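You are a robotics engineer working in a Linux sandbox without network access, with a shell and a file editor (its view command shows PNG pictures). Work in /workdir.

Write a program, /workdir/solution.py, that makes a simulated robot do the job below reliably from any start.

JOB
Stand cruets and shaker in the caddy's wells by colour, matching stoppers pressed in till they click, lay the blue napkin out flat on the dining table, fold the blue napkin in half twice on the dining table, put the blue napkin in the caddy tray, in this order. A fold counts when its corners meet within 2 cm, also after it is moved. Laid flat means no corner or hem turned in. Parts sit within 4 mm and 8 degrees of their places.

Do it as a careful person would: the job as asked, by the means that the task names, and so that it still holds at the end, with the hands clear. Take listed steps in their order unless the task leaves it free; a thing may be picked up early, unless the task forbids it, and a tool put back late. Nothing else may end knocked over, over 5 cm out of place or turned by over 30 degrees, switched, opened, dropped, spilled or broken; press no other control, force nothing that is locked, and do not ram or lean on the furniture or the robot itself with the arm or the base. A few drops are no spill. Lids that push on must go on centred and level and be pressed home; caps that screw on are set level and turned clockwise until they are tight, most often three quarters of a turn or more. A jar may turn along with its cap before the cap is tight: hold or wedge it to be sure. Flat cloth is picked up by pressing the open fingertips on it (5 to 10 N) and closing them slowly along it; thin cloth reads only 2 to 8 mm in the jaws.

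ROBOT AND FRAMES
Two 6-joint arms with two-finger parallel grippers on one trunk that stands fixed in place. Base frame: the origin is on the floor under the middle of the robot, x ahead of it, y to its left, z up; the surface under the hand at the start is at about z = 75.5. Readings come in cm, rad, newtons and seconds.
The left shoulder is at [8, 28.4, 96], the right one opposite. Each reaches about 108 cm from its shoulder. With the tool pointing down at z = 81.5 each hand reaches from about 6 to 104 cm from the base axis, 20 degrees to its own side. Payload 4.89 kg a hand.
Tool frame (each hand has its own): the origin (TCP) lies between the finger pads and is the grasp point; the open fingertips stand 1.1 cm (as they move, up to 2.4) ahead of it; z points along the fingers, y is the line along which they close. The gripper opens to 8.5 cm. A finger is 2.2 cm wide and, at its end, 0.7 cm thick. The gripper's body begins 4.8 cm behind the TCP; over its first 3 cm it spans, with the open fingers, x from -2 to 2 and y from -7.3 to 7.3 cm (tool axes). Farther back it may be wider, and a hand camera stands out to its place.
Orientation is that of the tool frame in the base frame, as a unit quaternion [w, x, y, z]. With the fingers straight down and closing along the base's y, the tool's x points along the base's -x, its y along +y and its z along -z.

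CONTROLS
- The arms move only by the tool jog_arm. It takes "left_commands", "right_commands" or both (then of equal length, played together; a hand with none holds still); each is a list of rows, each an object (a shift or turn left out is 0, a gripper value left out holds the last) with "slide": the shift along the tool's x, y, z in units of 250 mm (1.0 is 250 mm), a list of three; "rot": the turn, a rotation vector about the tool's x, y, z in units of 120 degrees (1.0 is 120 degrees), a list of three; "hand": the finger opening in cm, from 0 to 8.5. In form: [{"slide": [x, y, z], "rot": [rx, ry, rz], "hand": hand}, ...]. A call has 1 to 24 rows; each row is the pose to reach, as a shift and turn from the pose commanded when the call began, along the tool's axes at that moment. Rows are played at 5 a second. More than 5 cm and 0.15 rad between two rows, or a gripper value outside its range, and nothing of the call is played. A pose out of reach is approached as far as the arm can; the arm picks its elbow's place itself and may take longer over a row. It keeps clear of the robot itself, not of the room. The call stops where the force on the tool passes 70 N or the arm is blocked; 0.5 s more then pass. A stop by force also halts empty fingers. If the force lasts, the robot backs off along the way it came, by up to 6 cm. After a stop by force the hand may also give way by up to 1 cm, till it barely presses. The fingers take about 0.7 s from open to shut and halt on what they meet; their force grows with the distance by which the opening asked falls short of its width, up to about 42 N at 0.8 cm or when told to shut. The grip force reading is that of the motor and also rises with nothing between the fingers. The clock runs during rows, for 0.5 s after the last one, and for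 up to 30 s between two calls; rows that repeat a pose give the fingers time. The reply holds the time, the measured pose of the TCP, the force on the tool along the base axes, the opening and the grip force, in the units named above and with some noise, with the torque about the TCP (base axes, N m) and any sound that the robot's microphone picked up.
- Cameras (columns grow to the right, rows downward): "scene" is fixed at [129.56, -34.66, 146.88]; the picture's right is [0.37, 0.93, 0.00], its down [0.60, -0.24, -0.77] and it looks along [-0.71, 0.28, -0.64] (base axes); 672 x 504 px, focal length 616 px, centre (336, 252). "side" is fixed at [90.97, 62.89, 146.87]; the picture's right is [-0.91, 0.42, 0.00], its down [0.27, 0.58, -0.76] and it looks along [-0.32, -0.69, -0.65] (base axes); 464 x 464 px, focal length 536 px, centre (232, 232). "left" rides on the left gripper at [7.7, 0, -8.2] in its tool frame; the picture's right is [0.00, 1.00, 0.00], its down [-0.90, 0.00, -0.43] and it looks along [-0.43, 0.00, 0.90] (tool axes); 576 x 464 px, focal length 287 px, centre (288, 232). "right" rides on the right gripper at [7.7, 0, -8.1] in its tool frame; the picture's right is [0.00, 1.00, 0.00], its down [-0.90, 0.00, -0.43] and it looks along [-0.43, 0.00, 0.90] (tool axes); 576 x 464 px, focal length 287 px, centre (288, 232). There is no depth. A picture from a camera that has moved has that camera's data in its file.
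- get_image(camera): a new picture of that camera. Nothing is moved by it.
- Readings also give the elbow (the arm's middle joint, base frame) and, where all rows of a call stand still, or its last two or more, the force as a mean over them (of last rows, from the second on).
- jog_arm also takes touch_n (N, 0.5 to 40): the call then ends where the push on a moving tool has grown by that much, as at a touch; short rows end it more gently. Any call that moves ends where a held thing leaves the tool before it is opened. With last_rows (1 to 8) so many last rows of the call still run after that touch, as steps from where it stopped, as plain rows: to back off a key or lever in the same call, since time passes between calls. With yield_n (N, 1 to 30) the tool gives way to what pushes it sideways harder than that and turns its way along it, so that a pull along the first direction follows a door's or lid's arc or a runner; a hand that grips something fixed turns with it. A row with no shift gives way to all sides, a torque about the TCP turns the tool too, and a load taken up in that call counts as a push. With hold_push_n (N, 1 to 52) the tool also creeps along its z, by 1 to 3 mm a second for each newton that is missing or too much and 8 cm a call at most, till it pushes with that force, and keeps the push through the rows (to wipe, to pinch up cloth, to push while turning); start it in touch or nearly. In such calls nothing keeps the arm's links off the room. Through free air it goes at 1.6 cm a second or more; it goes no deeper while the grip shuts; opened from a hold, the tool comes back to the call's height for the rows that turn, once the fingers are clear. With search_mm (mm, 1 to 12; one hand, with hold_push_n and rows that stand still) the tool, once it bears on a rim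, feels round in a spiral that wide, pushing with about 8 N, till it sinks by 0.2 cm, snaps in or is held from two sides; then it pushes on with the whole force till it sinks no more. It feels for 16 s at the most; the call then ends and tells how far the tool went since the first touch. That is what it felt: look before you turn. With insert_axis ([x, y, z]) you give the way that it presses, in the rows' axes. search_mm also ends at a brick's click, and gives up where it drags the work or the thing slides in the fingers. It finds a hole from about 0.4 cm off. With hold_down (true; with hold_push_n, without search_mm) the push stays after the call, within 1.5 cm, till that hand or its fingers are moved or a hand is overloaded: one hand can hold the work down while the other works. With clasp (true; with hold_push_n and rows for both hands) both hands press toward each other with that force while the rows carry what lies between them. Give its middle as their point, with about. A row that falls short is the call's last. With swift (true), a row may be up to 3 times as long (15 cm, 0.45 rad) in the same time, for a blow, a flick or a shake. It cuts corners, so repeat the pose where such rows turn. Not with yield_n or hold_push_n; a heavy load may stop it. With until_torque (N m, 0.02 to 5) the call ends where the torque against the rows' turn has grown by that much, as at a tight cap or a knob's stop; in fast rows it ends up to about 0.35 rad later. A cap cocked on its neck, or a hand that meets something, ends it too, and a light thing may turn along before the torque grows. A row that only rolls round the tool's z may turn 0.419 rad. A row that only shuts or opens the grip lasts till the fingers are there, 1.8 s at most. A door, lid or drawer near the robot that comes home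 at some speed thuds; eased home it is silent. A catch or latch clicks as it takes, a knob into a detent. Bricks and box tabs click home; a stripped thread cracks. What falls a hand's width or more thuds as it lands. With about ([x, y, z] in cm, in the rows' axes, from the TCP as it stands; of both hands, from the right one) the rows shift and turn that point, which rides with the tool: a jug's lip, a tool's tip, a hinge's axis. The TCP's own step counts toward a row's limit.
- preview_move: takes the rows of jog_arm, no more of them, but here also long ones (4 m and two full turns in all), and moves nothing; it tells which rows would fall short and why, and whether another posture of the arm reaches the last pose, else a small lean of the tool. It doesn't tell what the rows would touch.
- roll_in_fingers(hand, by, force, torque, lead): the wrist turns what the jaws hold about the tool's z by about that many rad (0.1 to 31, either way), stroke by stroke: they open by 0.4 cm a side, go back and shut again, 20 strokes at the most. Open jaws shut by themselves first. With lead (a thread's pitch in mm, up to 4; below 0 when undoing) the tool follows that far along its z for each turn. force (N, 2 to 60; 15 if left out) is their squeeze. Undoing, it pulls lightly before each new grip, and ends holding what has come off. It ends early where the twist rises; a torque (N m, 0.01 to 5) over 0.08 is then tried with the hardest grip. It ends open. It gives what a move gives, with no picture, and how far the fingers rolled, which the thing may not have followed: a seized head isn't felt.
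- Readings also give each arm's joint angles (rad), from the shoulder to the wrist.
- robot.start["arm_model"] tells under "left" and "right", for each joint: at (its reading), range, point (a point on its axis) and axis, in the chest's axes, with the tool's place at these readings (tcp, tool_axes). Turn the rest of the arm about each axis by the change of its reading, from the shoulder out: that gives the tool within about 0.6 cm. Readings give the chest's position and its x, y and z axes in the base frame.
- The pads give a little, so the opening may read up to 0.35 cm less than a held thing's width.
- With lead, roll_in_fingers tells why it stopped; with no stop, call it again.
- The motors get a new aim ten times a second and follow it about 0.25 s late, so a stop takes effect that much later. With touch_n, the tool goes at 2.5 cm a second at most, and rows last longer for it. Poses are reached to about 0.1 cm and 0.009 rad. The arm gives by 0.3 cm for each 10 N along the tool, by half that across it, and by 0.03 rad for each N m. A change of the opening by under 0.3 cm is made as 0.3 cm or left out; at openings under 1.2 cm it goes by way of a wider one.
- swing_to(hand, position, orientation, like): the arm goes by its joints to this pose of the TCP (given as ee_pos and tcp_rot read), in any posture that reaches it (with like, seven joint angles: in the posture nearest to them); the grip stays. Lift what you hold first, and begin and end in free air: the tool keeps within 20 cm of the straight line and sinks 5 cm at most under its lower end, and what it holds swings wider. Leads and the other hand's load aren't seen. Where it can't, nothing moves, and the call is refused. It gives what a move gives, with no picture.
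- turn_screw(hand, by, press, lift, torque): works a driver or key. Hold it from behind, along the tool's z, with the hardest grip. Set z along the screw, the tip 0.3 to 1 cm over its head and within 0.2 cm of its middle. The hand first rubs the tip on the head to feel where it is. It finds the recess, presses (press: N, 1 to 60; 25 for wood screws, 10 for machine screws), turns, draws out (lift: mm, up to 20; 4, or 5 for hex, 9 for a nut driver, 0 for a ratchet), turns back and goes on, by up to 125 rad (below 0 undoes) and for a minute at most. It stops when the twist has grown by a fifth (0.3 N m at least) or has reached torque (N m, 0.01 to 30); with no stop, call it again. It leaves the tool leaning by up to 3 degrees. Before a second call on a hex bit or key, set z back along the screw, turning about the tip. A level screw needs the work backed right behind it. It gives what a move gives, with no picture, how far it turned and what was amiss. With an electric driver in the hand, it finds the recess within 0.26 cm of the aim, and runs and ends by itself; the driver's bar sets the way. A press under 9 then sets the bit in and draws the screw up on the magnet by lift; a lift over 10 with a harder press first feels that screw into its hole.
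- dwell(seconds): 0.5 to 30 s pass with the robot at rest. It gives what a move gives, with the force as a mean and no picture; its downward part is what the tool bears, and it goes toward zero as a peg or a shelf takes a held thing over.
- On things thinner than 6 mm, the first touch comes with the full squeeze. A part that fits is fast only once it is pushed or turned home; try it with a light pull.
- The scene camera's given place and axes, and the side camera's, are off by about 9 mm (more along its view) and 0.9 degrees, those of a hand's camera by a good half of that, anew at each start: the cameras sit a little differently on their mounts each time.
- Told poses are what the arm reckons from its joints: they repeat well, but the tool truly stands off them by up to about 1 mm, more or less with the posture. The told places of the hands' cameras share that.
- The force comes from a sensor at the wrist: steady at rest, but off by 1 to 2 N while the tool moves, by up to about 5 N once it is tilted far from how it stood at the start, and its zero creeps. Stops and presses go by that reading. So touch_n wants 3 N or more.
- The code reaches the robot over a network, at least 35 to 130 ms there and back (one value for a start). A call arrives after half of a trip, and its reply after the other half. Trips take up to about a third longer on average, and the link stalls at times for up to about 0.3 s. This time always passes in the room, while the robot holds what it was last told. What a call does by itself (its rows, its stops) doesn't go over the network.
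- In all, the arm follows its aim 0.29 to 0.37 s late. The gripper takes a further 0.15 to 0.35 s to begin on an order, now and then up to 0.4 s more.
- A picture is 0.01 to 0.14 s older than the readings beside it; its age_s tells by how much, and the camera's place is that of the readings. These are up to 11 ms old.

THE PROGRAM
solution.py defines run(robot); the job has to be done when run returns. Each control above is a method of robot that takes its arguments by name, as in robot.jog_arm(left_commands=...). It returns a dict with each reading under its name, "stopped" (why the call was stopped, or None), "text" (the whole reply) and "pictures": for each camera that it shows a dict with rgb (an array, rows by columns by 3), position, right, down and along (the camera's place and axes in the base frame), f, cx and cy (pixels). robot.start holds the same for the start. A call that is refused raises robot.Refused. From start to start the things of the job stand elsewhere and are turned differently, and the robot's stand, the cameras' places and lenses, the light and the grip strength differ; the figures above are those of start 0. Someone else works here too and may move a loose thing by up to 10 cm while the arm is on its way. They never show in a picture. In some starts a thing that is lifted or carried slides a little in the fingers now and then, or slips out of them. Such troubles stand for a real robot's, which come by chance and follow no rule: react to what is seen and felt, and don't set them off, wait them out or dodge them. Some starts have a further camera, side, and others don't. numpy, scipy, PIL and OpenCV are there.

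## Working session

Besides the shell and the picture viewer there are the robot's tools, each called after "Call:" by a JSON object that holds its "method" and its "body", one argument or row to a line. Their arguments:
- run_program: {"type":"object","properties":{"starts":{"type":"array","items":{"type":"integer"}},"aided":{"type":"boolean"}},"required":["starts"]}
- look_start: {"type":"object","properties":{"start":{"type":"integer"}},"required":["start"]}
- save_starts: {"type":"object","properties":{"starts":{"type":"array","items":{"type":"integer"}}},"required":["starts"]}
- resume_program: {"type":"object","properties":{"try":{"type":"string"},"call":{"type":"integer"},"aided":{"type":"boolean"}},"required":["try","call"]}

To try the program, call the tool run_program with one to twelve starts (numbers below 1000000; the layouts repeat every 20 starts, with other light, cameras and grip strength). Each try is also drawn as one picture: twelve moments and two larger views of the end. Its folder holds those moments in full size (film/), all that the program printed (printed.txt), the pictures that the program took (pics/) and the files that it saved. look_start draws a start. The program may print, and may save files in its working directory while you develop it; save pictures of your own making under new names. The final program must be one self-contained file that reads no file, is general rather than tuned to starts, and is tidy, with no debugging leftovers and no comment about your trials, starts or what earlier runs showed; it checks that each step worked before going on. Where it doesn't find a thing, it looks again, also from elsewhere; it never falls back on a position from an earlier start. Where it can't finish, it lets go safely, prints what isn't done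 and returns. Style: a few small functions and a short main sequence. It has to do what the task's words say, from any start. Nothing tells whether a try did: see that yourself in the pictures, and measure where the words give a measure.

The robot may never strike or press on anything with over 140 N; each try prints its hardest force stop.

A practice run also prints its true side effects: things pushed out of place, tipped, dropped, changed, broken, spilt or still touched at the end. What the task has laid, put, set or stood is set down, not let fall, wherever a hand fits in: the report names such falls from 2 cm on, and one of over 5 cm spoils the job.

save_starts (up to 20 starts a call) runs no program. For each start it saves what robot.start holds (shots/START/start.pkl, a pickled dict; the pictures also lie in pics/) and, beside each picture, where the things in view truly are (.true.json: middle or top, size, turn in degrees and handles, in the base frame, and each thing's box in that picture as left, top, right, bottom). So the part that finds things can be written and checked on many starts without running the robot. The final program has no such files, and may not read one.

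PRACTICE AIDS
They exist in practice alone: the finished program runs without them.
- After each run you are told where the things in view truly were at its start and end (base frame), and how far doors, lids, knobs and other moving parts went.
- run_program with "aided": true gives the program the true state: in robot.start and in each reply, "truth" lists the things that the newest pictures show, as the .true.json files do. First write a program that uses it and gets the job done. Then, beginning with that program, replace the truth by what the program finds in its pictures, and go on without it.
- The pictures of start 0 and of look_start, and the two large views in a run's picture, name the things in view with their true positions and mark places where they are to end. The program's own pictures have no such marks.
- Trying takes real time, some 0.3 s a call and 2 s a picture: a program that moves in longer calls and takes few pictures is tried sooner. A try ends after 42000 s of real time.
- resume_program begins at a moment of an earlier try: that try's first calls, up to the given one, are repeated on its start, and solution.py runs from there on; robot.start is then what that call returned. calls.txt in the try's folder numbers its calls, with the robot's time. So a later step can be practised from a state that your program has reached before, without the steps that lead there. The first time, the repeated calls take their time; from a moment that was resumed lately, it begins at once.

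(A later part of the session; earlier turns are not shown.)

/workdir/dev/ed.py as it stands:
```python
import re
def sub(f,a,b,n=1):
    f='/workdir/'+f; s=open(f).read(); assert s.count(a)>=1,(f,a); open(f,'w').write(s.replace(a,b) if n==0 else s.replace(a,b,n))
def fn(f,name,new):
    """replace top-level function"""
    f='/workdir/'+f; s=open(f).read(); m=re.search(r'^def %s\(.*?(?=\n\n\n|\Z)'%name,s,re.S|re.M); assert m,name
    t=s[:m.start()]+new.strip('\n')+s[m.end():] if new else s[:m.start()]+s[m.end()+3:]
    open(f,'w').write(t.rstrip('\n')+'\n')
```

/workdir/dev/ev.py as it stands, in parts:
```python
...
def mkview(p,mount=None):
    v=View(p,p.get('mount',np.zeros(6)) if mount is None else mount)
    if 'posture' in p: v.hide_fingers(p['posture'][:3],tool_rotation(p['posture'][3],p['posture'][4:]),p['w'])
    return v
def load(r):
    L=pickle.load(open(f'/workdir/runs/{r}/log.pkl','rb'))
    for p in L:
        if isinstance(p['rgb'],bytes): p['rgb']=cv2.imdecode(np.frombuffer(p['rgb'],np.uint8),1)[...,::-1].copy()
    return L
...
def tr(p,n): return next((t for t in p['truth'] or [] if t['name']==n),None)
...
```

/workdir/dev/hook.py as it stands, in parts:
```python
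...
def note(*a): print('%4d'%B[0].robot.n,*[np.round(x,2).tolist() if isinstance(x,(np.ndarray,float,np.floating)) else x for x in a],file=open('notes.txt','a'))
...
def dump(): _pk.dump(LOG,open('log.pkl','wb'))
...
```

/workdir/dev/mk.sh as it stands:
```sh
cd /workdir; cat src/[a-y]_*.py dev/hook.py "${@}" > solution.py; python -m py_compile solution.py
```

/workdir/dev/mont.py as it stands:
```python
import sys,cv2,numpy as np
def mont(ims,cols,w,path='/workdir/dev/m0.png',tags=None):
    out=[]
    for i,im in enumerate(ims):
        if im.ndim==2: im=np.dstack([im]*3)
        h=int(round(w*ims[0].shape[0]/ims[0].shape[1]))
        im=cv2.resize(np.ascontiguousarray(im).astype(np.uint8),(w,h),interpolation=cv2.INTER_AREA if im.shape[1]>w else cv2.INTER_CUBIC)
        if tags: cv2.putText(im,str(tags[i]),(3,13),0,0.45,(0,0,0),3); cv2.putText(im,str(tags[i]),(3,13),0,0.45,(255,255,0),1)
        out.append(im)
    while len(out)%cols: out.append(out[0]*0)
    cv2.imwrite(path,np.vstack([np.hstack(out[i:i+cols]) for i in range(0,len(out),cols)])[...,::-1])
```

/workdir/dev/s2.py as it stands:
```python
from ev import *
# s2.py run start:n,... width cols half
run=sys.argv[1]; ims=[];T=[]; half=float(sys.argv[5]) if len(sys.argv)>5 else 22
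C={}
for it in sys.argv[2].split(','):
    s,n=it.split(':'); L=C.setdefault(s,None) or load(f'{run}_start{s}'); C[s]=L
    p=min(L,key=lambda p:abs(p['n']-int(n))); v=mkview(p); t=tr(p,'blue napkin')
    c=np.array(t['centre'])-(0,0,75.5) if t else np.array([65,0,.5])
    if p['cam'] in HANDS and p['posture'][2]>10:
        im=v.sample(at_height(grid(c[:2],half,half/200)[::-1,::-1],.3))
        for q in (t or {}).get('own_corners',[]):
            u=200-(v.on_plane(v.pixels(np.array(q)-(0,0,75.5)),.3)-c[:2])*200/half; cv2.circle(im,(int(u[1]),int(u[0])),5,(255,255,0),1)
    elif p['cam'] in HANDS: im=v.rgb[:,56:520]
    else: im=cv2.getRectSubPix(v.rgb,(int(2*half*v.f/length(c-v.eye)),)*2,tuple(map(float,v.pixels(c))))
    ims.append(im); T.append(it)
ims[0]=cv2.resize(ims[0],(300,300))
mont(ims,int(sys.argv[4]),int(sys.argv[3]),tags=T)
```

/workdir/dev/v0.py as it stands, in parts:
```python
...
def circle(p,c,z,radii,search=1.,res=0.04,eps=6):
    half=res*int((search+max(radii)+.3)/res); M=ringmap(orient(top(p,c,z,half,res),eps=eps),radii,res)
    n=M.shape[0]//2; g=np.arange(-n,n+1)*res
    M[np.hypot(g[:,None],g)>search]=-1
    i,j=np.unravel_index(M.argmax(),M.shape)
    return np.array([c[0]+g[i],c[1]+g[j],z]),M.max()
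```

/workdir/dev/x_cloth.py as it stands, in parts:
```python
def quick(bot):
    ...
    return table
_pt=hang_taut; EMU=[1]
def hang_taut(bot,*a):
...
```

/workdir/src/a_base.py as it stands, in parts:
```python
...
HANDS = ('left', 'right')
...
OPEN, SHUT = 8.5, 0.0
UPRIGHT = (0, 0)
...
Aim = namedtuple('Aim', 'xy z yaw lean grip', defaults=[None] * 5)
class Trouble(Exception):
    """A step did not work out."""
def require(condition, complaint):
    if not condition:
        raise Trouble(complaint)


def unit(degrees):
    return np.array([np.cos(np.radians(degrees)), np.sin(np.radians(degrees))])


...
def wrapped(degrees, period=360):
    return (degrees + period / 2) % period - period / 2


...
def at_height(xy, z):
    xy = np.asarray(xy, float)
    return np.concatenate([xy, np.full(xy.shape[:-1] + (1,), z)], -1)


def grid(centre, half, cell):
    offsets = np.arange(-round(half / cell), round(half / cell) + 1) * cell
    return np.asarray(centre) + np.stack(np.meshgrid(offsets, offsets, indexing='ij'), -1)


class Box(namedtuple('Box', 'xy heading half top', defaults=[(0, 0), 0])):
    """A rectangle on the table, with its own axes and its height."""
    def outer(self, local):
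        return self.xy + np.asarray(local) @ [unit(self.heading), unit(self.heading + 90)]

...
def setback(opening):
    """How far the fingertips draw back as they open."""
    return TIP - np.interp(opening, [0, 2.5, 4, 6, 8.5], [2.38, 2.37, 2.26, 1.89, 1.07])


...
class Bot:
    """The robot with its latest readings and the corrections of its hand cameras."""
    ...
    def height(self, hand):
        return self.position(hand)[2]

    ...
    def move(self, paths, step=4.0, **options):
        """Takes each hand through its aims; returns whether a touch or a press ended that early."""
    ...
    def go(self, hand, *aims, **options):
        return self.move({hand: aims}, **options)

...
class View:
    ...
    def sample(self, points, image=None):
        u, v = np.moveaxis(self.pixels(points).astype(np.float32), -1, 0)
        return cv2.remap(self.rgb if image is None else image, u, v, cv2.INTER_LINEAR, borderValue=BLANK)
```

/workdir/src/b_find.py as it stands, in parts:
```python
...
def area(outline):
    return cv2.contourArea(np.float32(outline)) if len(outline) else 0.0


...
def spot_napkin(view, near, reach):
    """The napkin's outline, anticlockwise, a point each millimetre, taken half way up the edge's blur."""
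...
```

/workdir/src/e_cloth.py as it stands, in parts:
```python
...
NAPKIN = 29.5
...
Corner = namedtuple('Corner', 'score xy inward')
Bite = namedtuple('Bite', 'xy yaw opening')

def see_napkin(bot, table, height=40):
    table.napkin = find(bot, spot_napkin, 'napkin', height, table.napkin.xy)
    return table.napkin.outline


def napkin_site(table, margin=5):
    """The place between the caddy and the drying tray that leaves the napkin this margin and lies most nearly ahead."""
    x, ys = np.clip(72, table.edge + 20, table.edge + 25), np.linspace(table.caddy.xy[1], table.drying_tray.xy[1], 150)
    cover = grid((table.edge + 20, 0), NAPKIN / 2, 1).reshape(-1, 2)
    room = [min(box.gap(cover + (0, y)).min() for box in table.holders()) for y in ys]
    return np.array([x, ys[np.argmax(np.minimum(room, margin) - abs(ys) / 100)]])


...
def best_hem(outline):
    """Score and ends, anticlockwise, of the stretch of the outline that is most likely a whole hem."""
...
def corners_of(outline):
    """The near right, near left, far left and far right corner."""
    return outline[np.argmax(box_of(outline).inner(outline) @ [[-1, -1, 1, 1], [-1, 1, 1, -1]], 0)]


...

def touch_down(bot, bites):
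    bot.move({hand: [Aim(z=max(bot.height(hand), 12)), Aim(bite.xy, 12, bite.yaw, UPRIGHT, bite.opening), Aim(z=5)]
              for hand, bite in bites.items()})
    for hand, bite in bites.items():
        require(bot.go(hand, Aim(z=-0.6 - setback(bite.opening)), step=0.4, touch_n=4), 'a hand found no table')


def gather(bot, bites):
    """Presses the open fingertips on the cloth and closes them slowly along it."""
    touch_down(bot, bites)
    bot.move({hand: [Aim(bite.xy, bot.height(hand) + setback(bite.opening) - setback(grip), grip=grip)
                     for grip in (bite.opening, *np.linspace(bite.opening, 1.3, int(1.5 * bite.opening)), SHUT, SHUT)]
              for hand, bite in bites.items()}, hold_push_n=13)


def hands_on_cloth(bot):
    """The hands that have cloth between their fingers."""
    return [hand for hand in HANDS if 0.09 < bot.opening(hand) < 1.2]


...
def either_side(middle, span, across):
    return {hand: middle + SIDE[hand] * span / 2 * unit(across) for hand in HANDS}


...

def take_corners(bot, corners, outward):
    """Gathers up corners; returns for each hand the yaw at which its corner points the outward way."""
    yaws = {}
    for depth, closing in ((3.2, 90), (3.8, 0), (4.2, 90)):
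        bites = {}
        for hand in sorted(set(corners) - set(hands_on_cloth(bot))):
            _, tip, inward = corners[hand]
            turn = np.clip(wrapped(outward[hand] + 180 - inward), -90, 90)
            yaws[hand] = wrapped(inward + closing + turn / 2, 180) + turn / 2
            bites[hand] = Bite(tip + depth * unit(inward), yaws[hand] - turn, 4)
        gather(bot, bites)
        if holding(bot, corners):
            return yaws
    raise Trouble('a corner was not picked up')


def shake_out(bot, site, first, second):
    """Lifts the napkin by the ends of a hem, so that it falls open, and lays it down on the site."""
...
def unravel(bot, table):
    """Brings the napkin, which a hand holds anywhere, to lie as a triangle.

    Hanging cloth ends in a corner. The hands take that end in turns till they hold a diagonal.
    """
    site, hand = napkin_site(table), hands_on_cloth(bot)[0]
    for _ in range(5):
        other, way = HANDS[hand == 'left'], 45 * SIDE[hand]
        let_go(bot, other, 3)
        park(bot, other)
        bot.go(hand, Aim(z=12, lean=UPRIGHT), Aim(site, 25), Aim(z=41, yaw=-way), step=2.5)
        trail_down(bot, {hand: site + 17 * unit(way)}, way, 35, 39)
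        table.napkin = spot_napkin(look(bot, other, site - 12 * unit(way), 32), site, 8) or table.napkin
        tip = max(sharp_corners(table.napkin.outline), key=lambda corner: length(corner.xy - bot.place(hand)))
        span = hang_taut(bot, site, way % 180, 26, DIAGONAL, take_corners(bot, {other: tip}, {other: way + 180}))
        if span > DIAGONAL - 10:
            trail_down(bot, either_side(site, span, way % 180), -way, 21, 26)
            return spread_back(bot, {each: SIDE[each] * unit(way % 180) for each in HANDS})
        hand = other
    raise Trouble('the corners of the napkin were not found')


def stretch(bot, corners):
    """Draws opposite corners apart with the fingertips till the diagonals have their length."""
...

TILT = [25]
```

```bash
cd /workdir; python - <<'E'
import pickle,numpy as np
s=pickle.load(open('/workdir/shots/0/start.pkl','rb'))
for h in ('left','right'):
    for k,v in s['arm_model'][h].items(): print(h,k,np.round(v,2).tolist())
E
cd dev; python - <<'E'
from ev import *
L=load('040_start8')
for p in L:
    if 30<p['n']<70: print(p['n'],p['cam'],p['tag'],np.round(p.get('posture',0),1))
E
grep -n "swing\|flip" /workdir/dev/*.py | head
```

```text
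left at [-0.15, 0.1, 0.0, 1.74, 1.85, 1.57, -0.15]
left range [[-2.97, 2.97], [-1.66, 1.95], [0.0, 0.0], [0.03, 2.86], [-1.15, 4.76], [-2.97, 2.97], [-3.05, 3.05]]
left point [[6.0, 42.0, 0.0], [8.04, 28.35, 0.0], [8.04, 28.35, 0.0], [10.42, 41.95, 42.28], [47.72, 47.52, 31.61], [49.6, 34.96, 31.61], [59.49, 36.44, 21.61]]
left axis [[0.0, 0.0, -1.0], [-0.15, 0.99, 0.0], [0.0, 0.0, 0.0], [-0.15, 0.99, 0.0], [0.15, -0.99, 0.0], [0.99, 0.15, 0.0], [-0.0, 0.0, 1.0]]
34 scene taut 0
45 left kite [64.  -1.1 21.4  0.  -0.1 -0.1]
53 scene taut 0
63 right flat [ 73.3  -7.1  29.6 -60.3   0.4   0. ]
65 right flat [ 89.6  -8.5  29.5   0.2 -14.2  -5.5]
68 left flat [ 92.6   4.   29.5  60.5 -21.9   9.7]Traceback (most recent call last):
  File "<stdin>", line 4, in <module>
    return _wrapfunc(a, 'round', decimals=decimals, out=out)
    return _wrapit(obj, method, *args, **kwds)
    result = getattr(arr, method)(*args, **kwds)
numpy._core._exceptions._UFuncOutputCastingError: Cannot cast ufunc 'multiply' output from dtype('float64') to dtype('bool') with casting rule 'same_kind'
```

```bash
cd /workdir/dev; cat > s3.py <<'E'
from ev import *
# s3.py run start:n,... width cols : raw pictures
run=sys.argv[1]; ims=[];T=[];C={}
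for it in sys.argv[2].split(','):
    s,n=it.split(':'); L=C.setdefault(s,None) or load(f'{run}_start{s}'); C[s]=L
    p=min(L,key=lambda p:abs(p['n']-int(n))); ims.append(p['rgb']); T.append(f"{s}:{p['n']} {p['cam']}")
mont(ims,int(sys.argv[4]),int(sys.argv[3]),tags=T)
E
python s3.py 040 8:45,8:53,8:63,8:65,12:91,12:99,12:107,12:109 400 4; sed -n 94,108p ../runs/040_start12/calls.txt | tr '\n' ';'
```

```text
94 240.3 s jog_arm;95 243.6 s jog_arm;96 244.7 s dwell;97 247.5 s jog_arm;98 248.6 s dwell;99 248.7 s get_image;100 251.7 s jog_arm;101 256.9 s jog_arm;102 259.9 s jog_arm;103 261.9 s jog_arm;104 262.9 s jog_arm;105 266.1 s jog_arm;106 268.7 s jog_arm;107 268.8 s get_image;108 271.9 s jog_arm;
```

View /workdir/dev/m0.png

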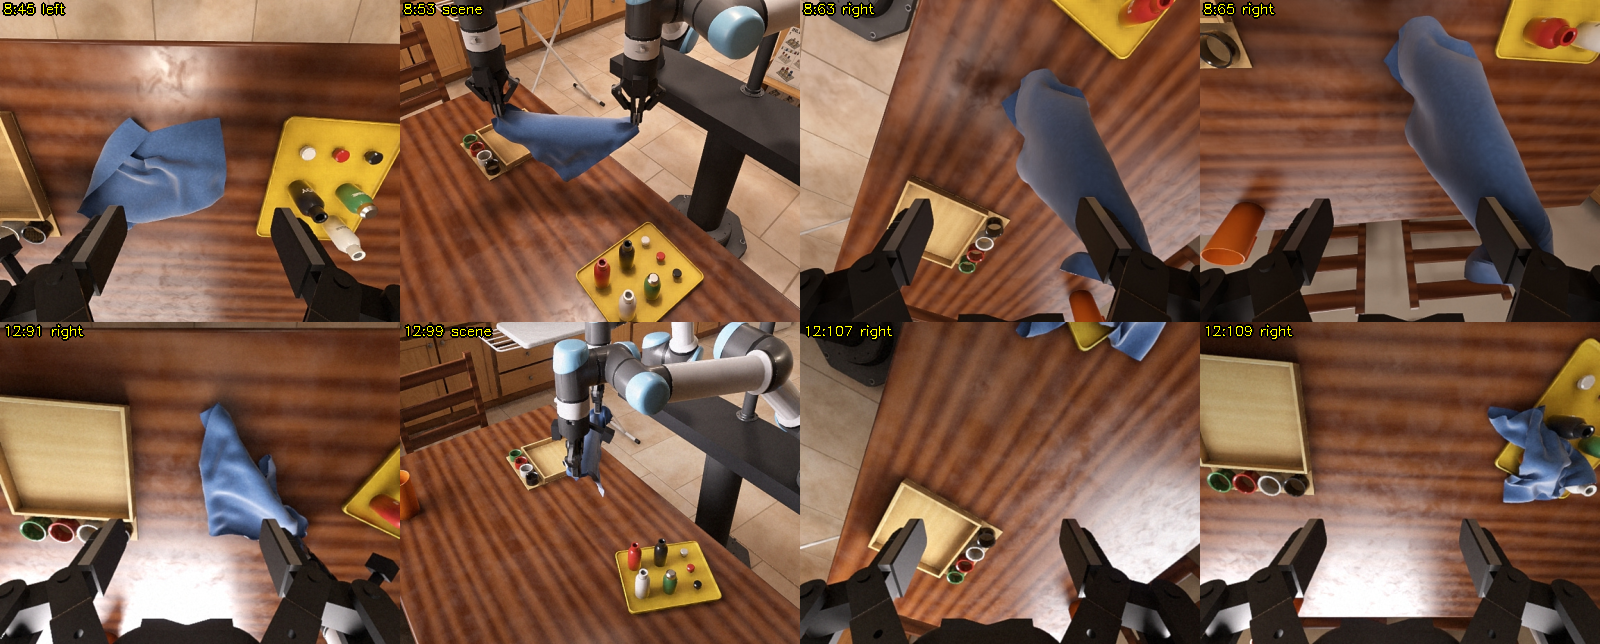

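```bash
cd /workdir/dev; python s3.py 040 13:109,13:120,13:132,13:140,13:150,13:158,13:168,13:176,13:186,13:194,13:204,13:212,12:144,12:152,12:180,12:188 380 4
```

```text
(no output)
```

View /workdir/dev/m0.png

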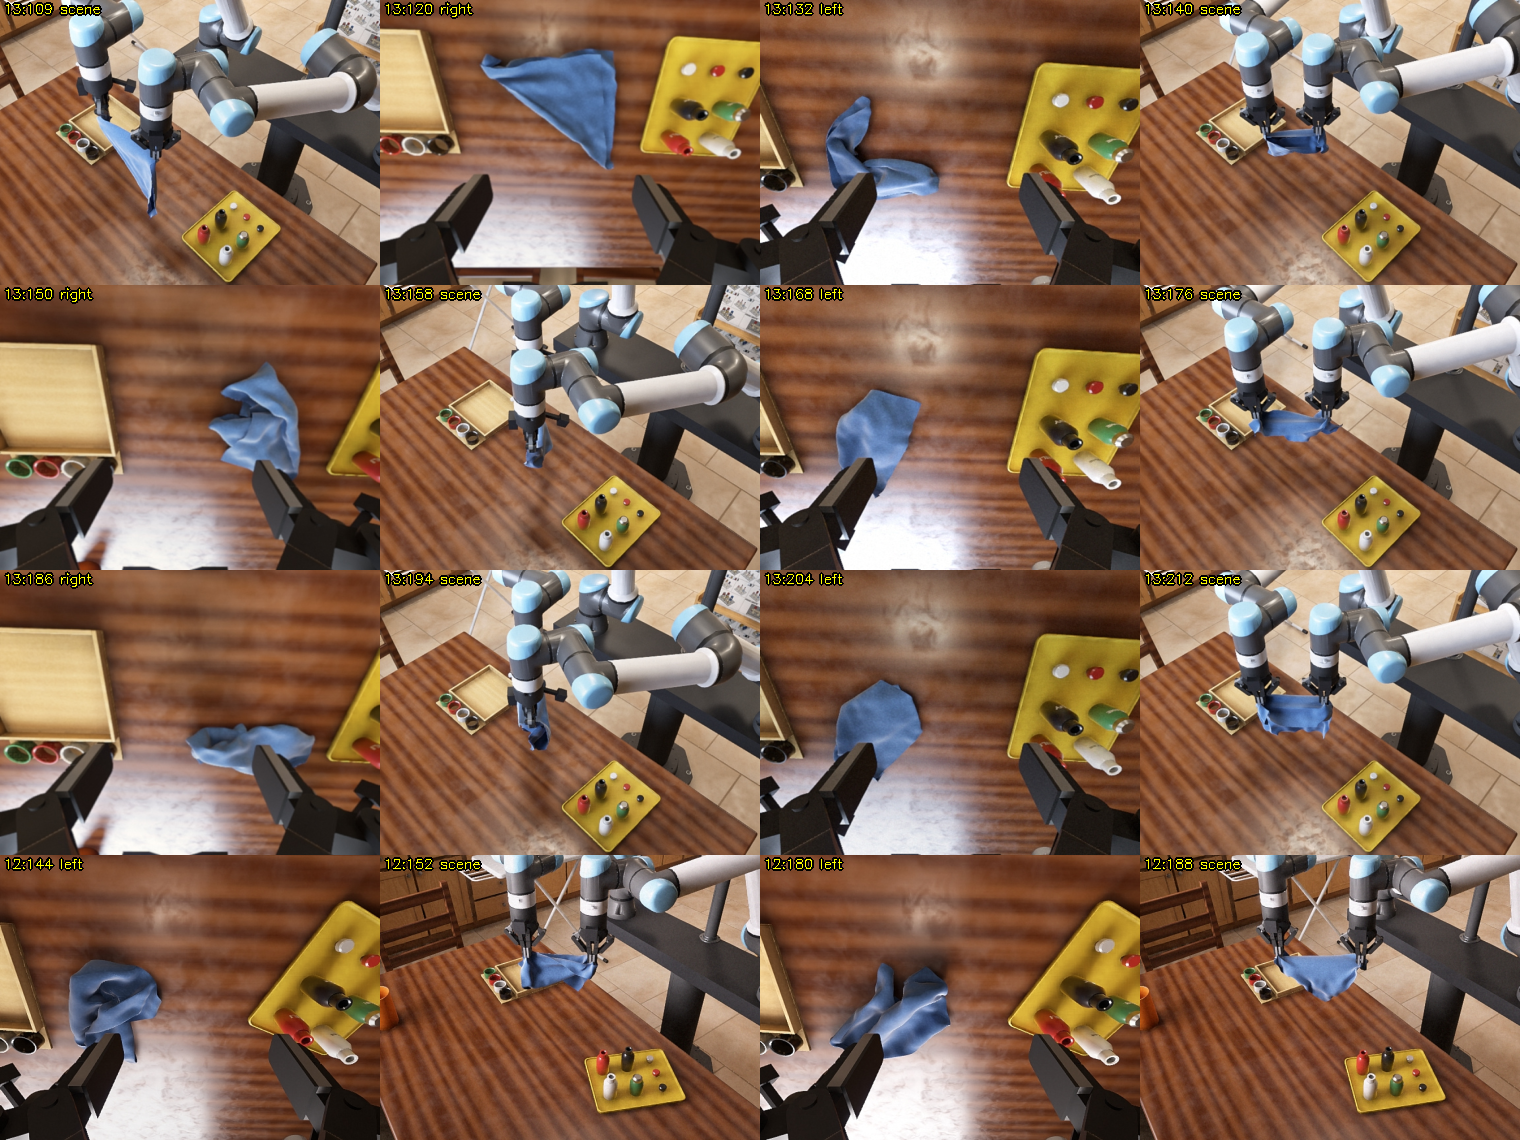

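```bash
cd /workdir/dev; cat > e41.py <<'E'
from ev import *
ims=[]
for s in (8,13,0):
    L=load(f'040_start{s}'); p=[p for p in L if p['tag']=='flat'][1]; v=mkview(p); t=tr(p,'blue napkin')
    c=np.array(t['centre'][:2]); n=spot_napkin(v,c,5); half=15
    im=v.sample(at_height(grid(c,half,half/300)[::-1,::-1],.3)).copy()
    px=lambda q:tuple(int(x) for x in (300-(np.array(q)-c)*300/half)[::-1])
    for q in t['own_corners']: cv2.circle(im,px(q[:2]),6,(255,255,0),1); print(s,np.round(np.array(q)-[*c,75.5],1))
    sc,*hem=best_hem(n.outline)
    for k in hem:
        for d in (1.2,5.2):
            b=Box(k.xy+(d+(.35 if d>2 else -.35))*unit(k.inward),k.inward,np.array([.35,1.1]))
            cv2.polylines(im,[np.int32([px(b.outer(b.half*z)) for z in ((1,1),(1,-1),(-1,-1),(-1,1))])],True,(255,0,0))
    ims.append(im)
print({k:v for k,v in t.items() if k!='own_corners'})
mont(ims,3,520)
E
python e41.py
```

```text
8 [-8.9 -6.2  0.2]
8 [-6.5  2.8  0.1]
8 [-2.2 14.2  1.8]
8 [10.7 -5.8  0.1]
13 [-8.9 -6.3  0.2]
13 [-6.5  2.7  0.1]
13 [-2.2 14.2  1.8]
13 [10.7 -5.8  0.1]
0 [-8.9 -6.2  0.2]
0 [-6.5  2.8  0.1]
0 [-2.2 14.2  1.8]
0 [10.7 -5.8  0.1]
{'name': 'blue napkin', 'centre': [66.5, -2.9, 77.4], 'corners': [[57.6, -9.1, 75.7], [77.2, -8.7, 75.6], [76.3, 4.3, 75.8], [64.3, 11.3, 77.3]], 'top_z': 81.7, 'lies_open': 0.33}
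```

View /workdir/dev/m0.png

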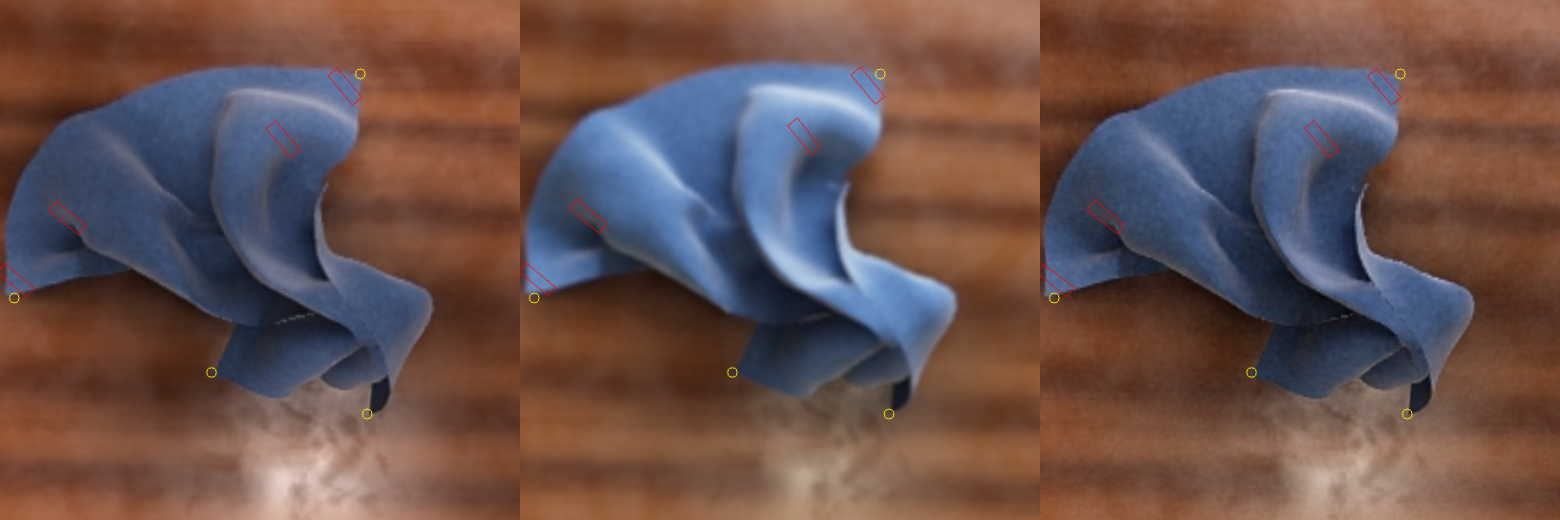

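```bash
cd /workdir/dev; for s in 0 2 3 4 5 6 7 8 9 10 14 15; do echo "$s: $(grep -E 'gather|taut|TROUBLE|nap t|shake' ../runs/037_start$s/notes.txt | sed -n '/nap t/,$p' | head -9 | sed -E 's/ +/ /g; s/\[[0-9. ,-]*\]//g; s/nap t [0-9]+//; s/TROUBLE stopped in row//; s/the held.*//; s/flaw [0-9.]+//' | tr '\n' '|' | sed "s/[(),']//g")"; done; python s2.py 040 0:31,2:31,7:31,8:34,9:34,13:34,18:31,0:172 380 4 24
```

```text
0:  275  area 0.33   | 279 gather [l  0.11 r  0.2]| 290  area 0.88   | 305  area 0.97   | 315  area 1.0   | 319 gather [l  0.2 r  0.2]| 340  area 0.25   | 359  area 0.27   |
2: 
3: 
4:  285  area 0.34   | 289 gather [l  0.12 r  0.23]| 290  3 left hand: | 300  area 0.29   | 304 gather [l  0.29 r  0.52]| 318  area 0.32   | 322 gather [l  0.52 r  0.36]| 336  area 0.7   | 340 gather [l  0.29 r  0.08]|
5:  541  area 0.33   | 545 gather [l  0.21 r  0.21]| 546  16 left hand: | 556  area 0.21   | 560 gather [l  0.47 r  0.81]| 574  area 0.42   | 578 gather [l  0.21 r  0.47]| 592  area 0.71   | 596 gather [l  0.73 r  0.21]|
6:  287  area 0.33   | 291 gather [l  0.15 r  0.21]| 292  19 left hand: | 303  area 0.2   | 306 gather [r  0.21]| 317  area 0.39   | 321 gather [l  0.21 r  0.4]| 324  5 left hand: | 335  area 0.16   |
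7:  298  area 0.33   | 302 gather [l  0.12 r  0.21]| 313  area 0.87   | 328  area 0.97   | 343  area 0.98   | 347 gather [l  0.03 r  0.0]| 354  area 0.95   | 369  area 0.93   | 384  area 0.98   |
8:  285  area 0.33   | 289 gather [l  0.19 r  0.25]| 303  area 0.9   | 318  area 0.98   | 328  area 1.0   | 332 gather [l  0.31 r  0.25]| 353  area 0.25   | 372  area 0.26   |
9: 
10:  282  area 0.33   | 286 gather [l  0.17 r  0.23]| 300  area 0.93   | 315  area 0.92   | 330  area 0.93   | 334 gather [l  0.35 r  0.35]| 348  area 0.88   | 363  area 0.89   | 378  area 0.91   |
14:  296  area 0.33   | 300 gather [l  0.16 r  0.2]| 314  area 0.96   | 329  area 1.0   | 333 gather [l  0.2 r  0.2]| 354  area 0.26   | 373  area 0.26   |
15:  259  area 0.33   | 263 gather [l  0.15 r  0.19]| 277  area 0.95   | 292  area 1.0   | 296 gather [l  0.31 r  0.19]| 310 TROUBLE an arm did not get to where it was sent| 311 TROUBLE an arm did not get to where it was sent| 313 TROUBLE an arm did not get to where it was sent|
```

View /workdir/dev/m0.png

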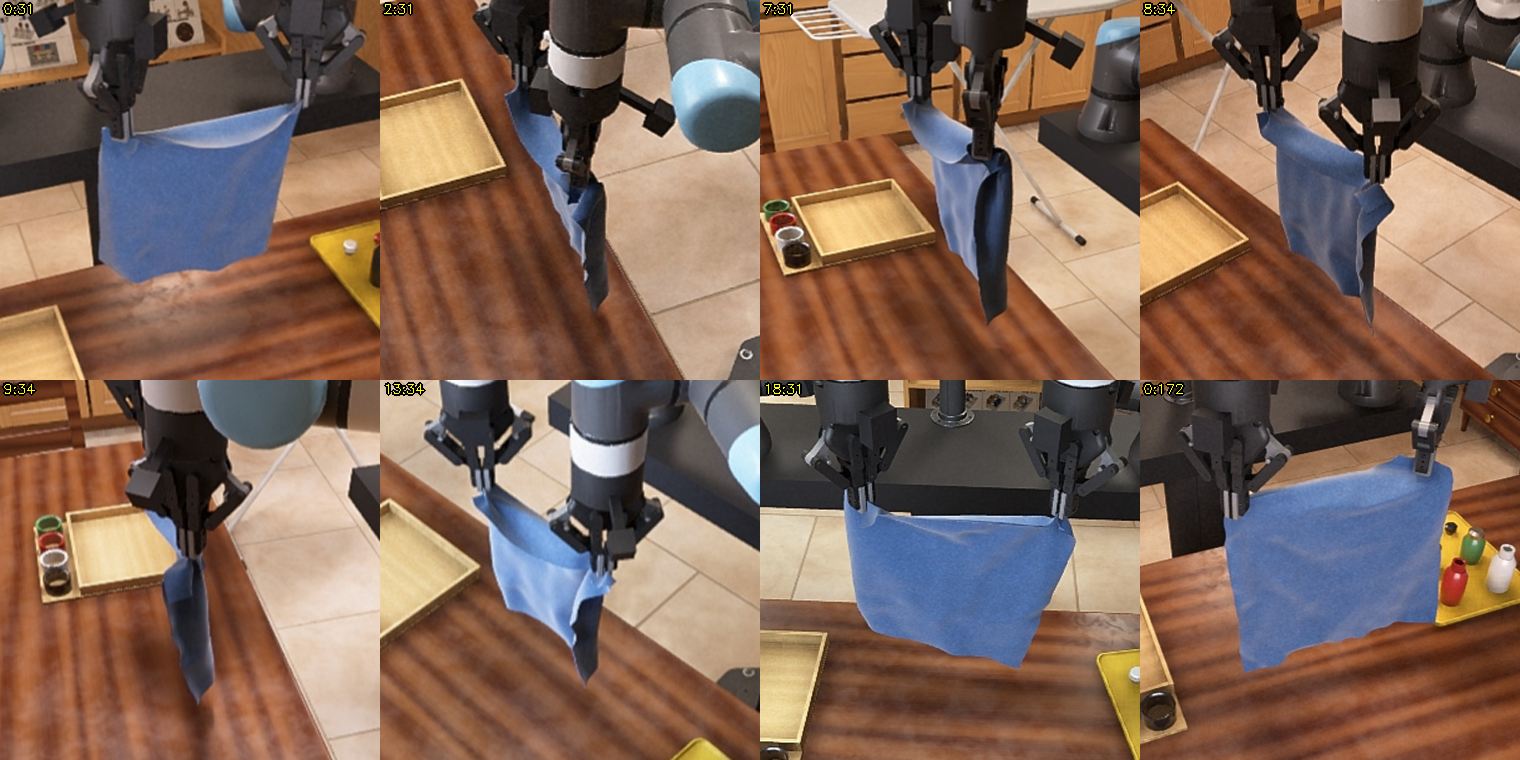

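```bash
cd /workdir/dev; python - <<'E'
from ed import *
f='src/e_cloth.py'
sub(f,"Bite = namedtuple('Bite', 'xy yaw opening')","Bite = namedtuple('Bite', 'xy yaw opening drift', defaults=[0])")
fn(f,'touch_down','''
def touch_down(bot, bites):
    bot.move({hand: [Aim(grip=bite.opening), Aim(z=max(bot.height(hand), 12)), Aim(bite.xy, 12, bite.yaw, UPRIGHT), Aim(z=5)]
              for hand, bite in bites.items()})
    for hand, bite in bites.items():
        require(bot.go(hand, Aim(z=-0.6 - setback(bite.opening)), step=0.4, touch_n=4), 'a hand found no table')
''')
fn(f,'gather','''
def gather(bot, bites):
    """Presses the open fingertips on the cloth and closes them slowly along it, drifting as they do."""
    def aim(hand, grip):
        xy, _, opening, drift = bites[hand]
        return Aim(xy + drift * (opening - grip) / 2, bot.height(hand) + setback(opening) - setback(grip), grip=grip)

    touch_down(bot, bites)
    bot.move({hand: [aim(hand, grip) for grip in (bite.opening, *np.linspace(bite.opening, 1.3, 6), SHUT, SHUT)]
              for hand, bite in bites.items()}, hold_push_n=13)
''')
fn(f,'hands_on_cloth','''
def hands_on_cloth(bot, least=0.09):
    """The hands that have at least so much cloth between their fingers."""
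    return [hand for hand in HANDS if least < bot.opening(hand) < 1.2]
''')
fn(f,'take_corners','''
def take_corners(bot, corners, outward):
    """Gathers up corners; returns for each hand the yaw at which its corner points the outward way."""
    yaws, missed = {}, list(corners)
    for depth, closing, drift in ((VAR[0], 90, VAR[1]), (3.8, 0, 0), (4.4, 90, 0.5)):
        bites = {}
        for hand in missed:
            _, tip, inward = corners[hand]
            turn = np.clip(wrapped(outward[hand] + 180 - inward), -90, 90)
            yaws[hand] = wrapped(inward + closing + turn / 2, 180) + turn / 2
            bites[hand] = Bite(tip + depth * unit(inward), yaws[hand] - turn, 4, drift * unit(inward))
        gather(bot, bites)
        missed = [hand for hand in corners if hand not in hands_on_cloth(bot, 0.175)]
        if not missed:
            return yaws
    raise Trouble('a corner was not picked up')
''')
sub(f,"either_side(site, span, way % 180), -way, 21, 26)","either_side(site, span - 2.5, way % 180), -way, 21, 26)")
sub(f,"TILT = [25]","TILT = [25]\nVAR = [3.8, 1]")
E
python - <<'E'
s=open('/workdir/dev/x_cloth.py').read()
q=s[:s.index('_pt=hang_taut')]
open('/workdir/dev/quick.py','w').write(q)
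E
cat > x_gather.py <<'E'
def run(robot):
    bot=Bot(robot)
    k=int(bot.robot.start['left_ee_pos'][0]*100+bot.robot.start['right_ee_pos'][1]*100)%2
    try:
        table=quick(bot)
        for n,v in enumerate(([3.8,k],[3.8,1],[3.3,1])):
            VAR[:]=v; note('VAR',v)
            o=see_napkin(bot,table); sc,*hem=best_hem(o)
            if sc<0.03: break
            shake_out(bot,napkin_site(table),*hem)
            o=see_napkin(bot,table)
            if area(o)>.85*NAPKIN**2: stretch(bot,corners_of(o))
        see_napkin(bot,table)
    except Trouble: pass
    finally: dump()
E
sh mk.sh dev/quick.py dev/x_gather.py; python - <<'E'
import pickle
for s in range(20):
    d=pickle.load(open(f'/workdir/shots/{s}/start.pkl','rb')); print(s,int(d['left_ee_pos'][0]*100+d['right_ee_pos'][1]*100)%2,end='; ')
E
```

```text
0 0; 1 1; 2 1; 3 0; 4 0; 5 1; 6 1; 7 1; 8 0; 9 0; 10 1; 11 0; 12 1; 13 0; 14 0; 15 0; 16 0; 17 1; 18 0; 19 0; 
```

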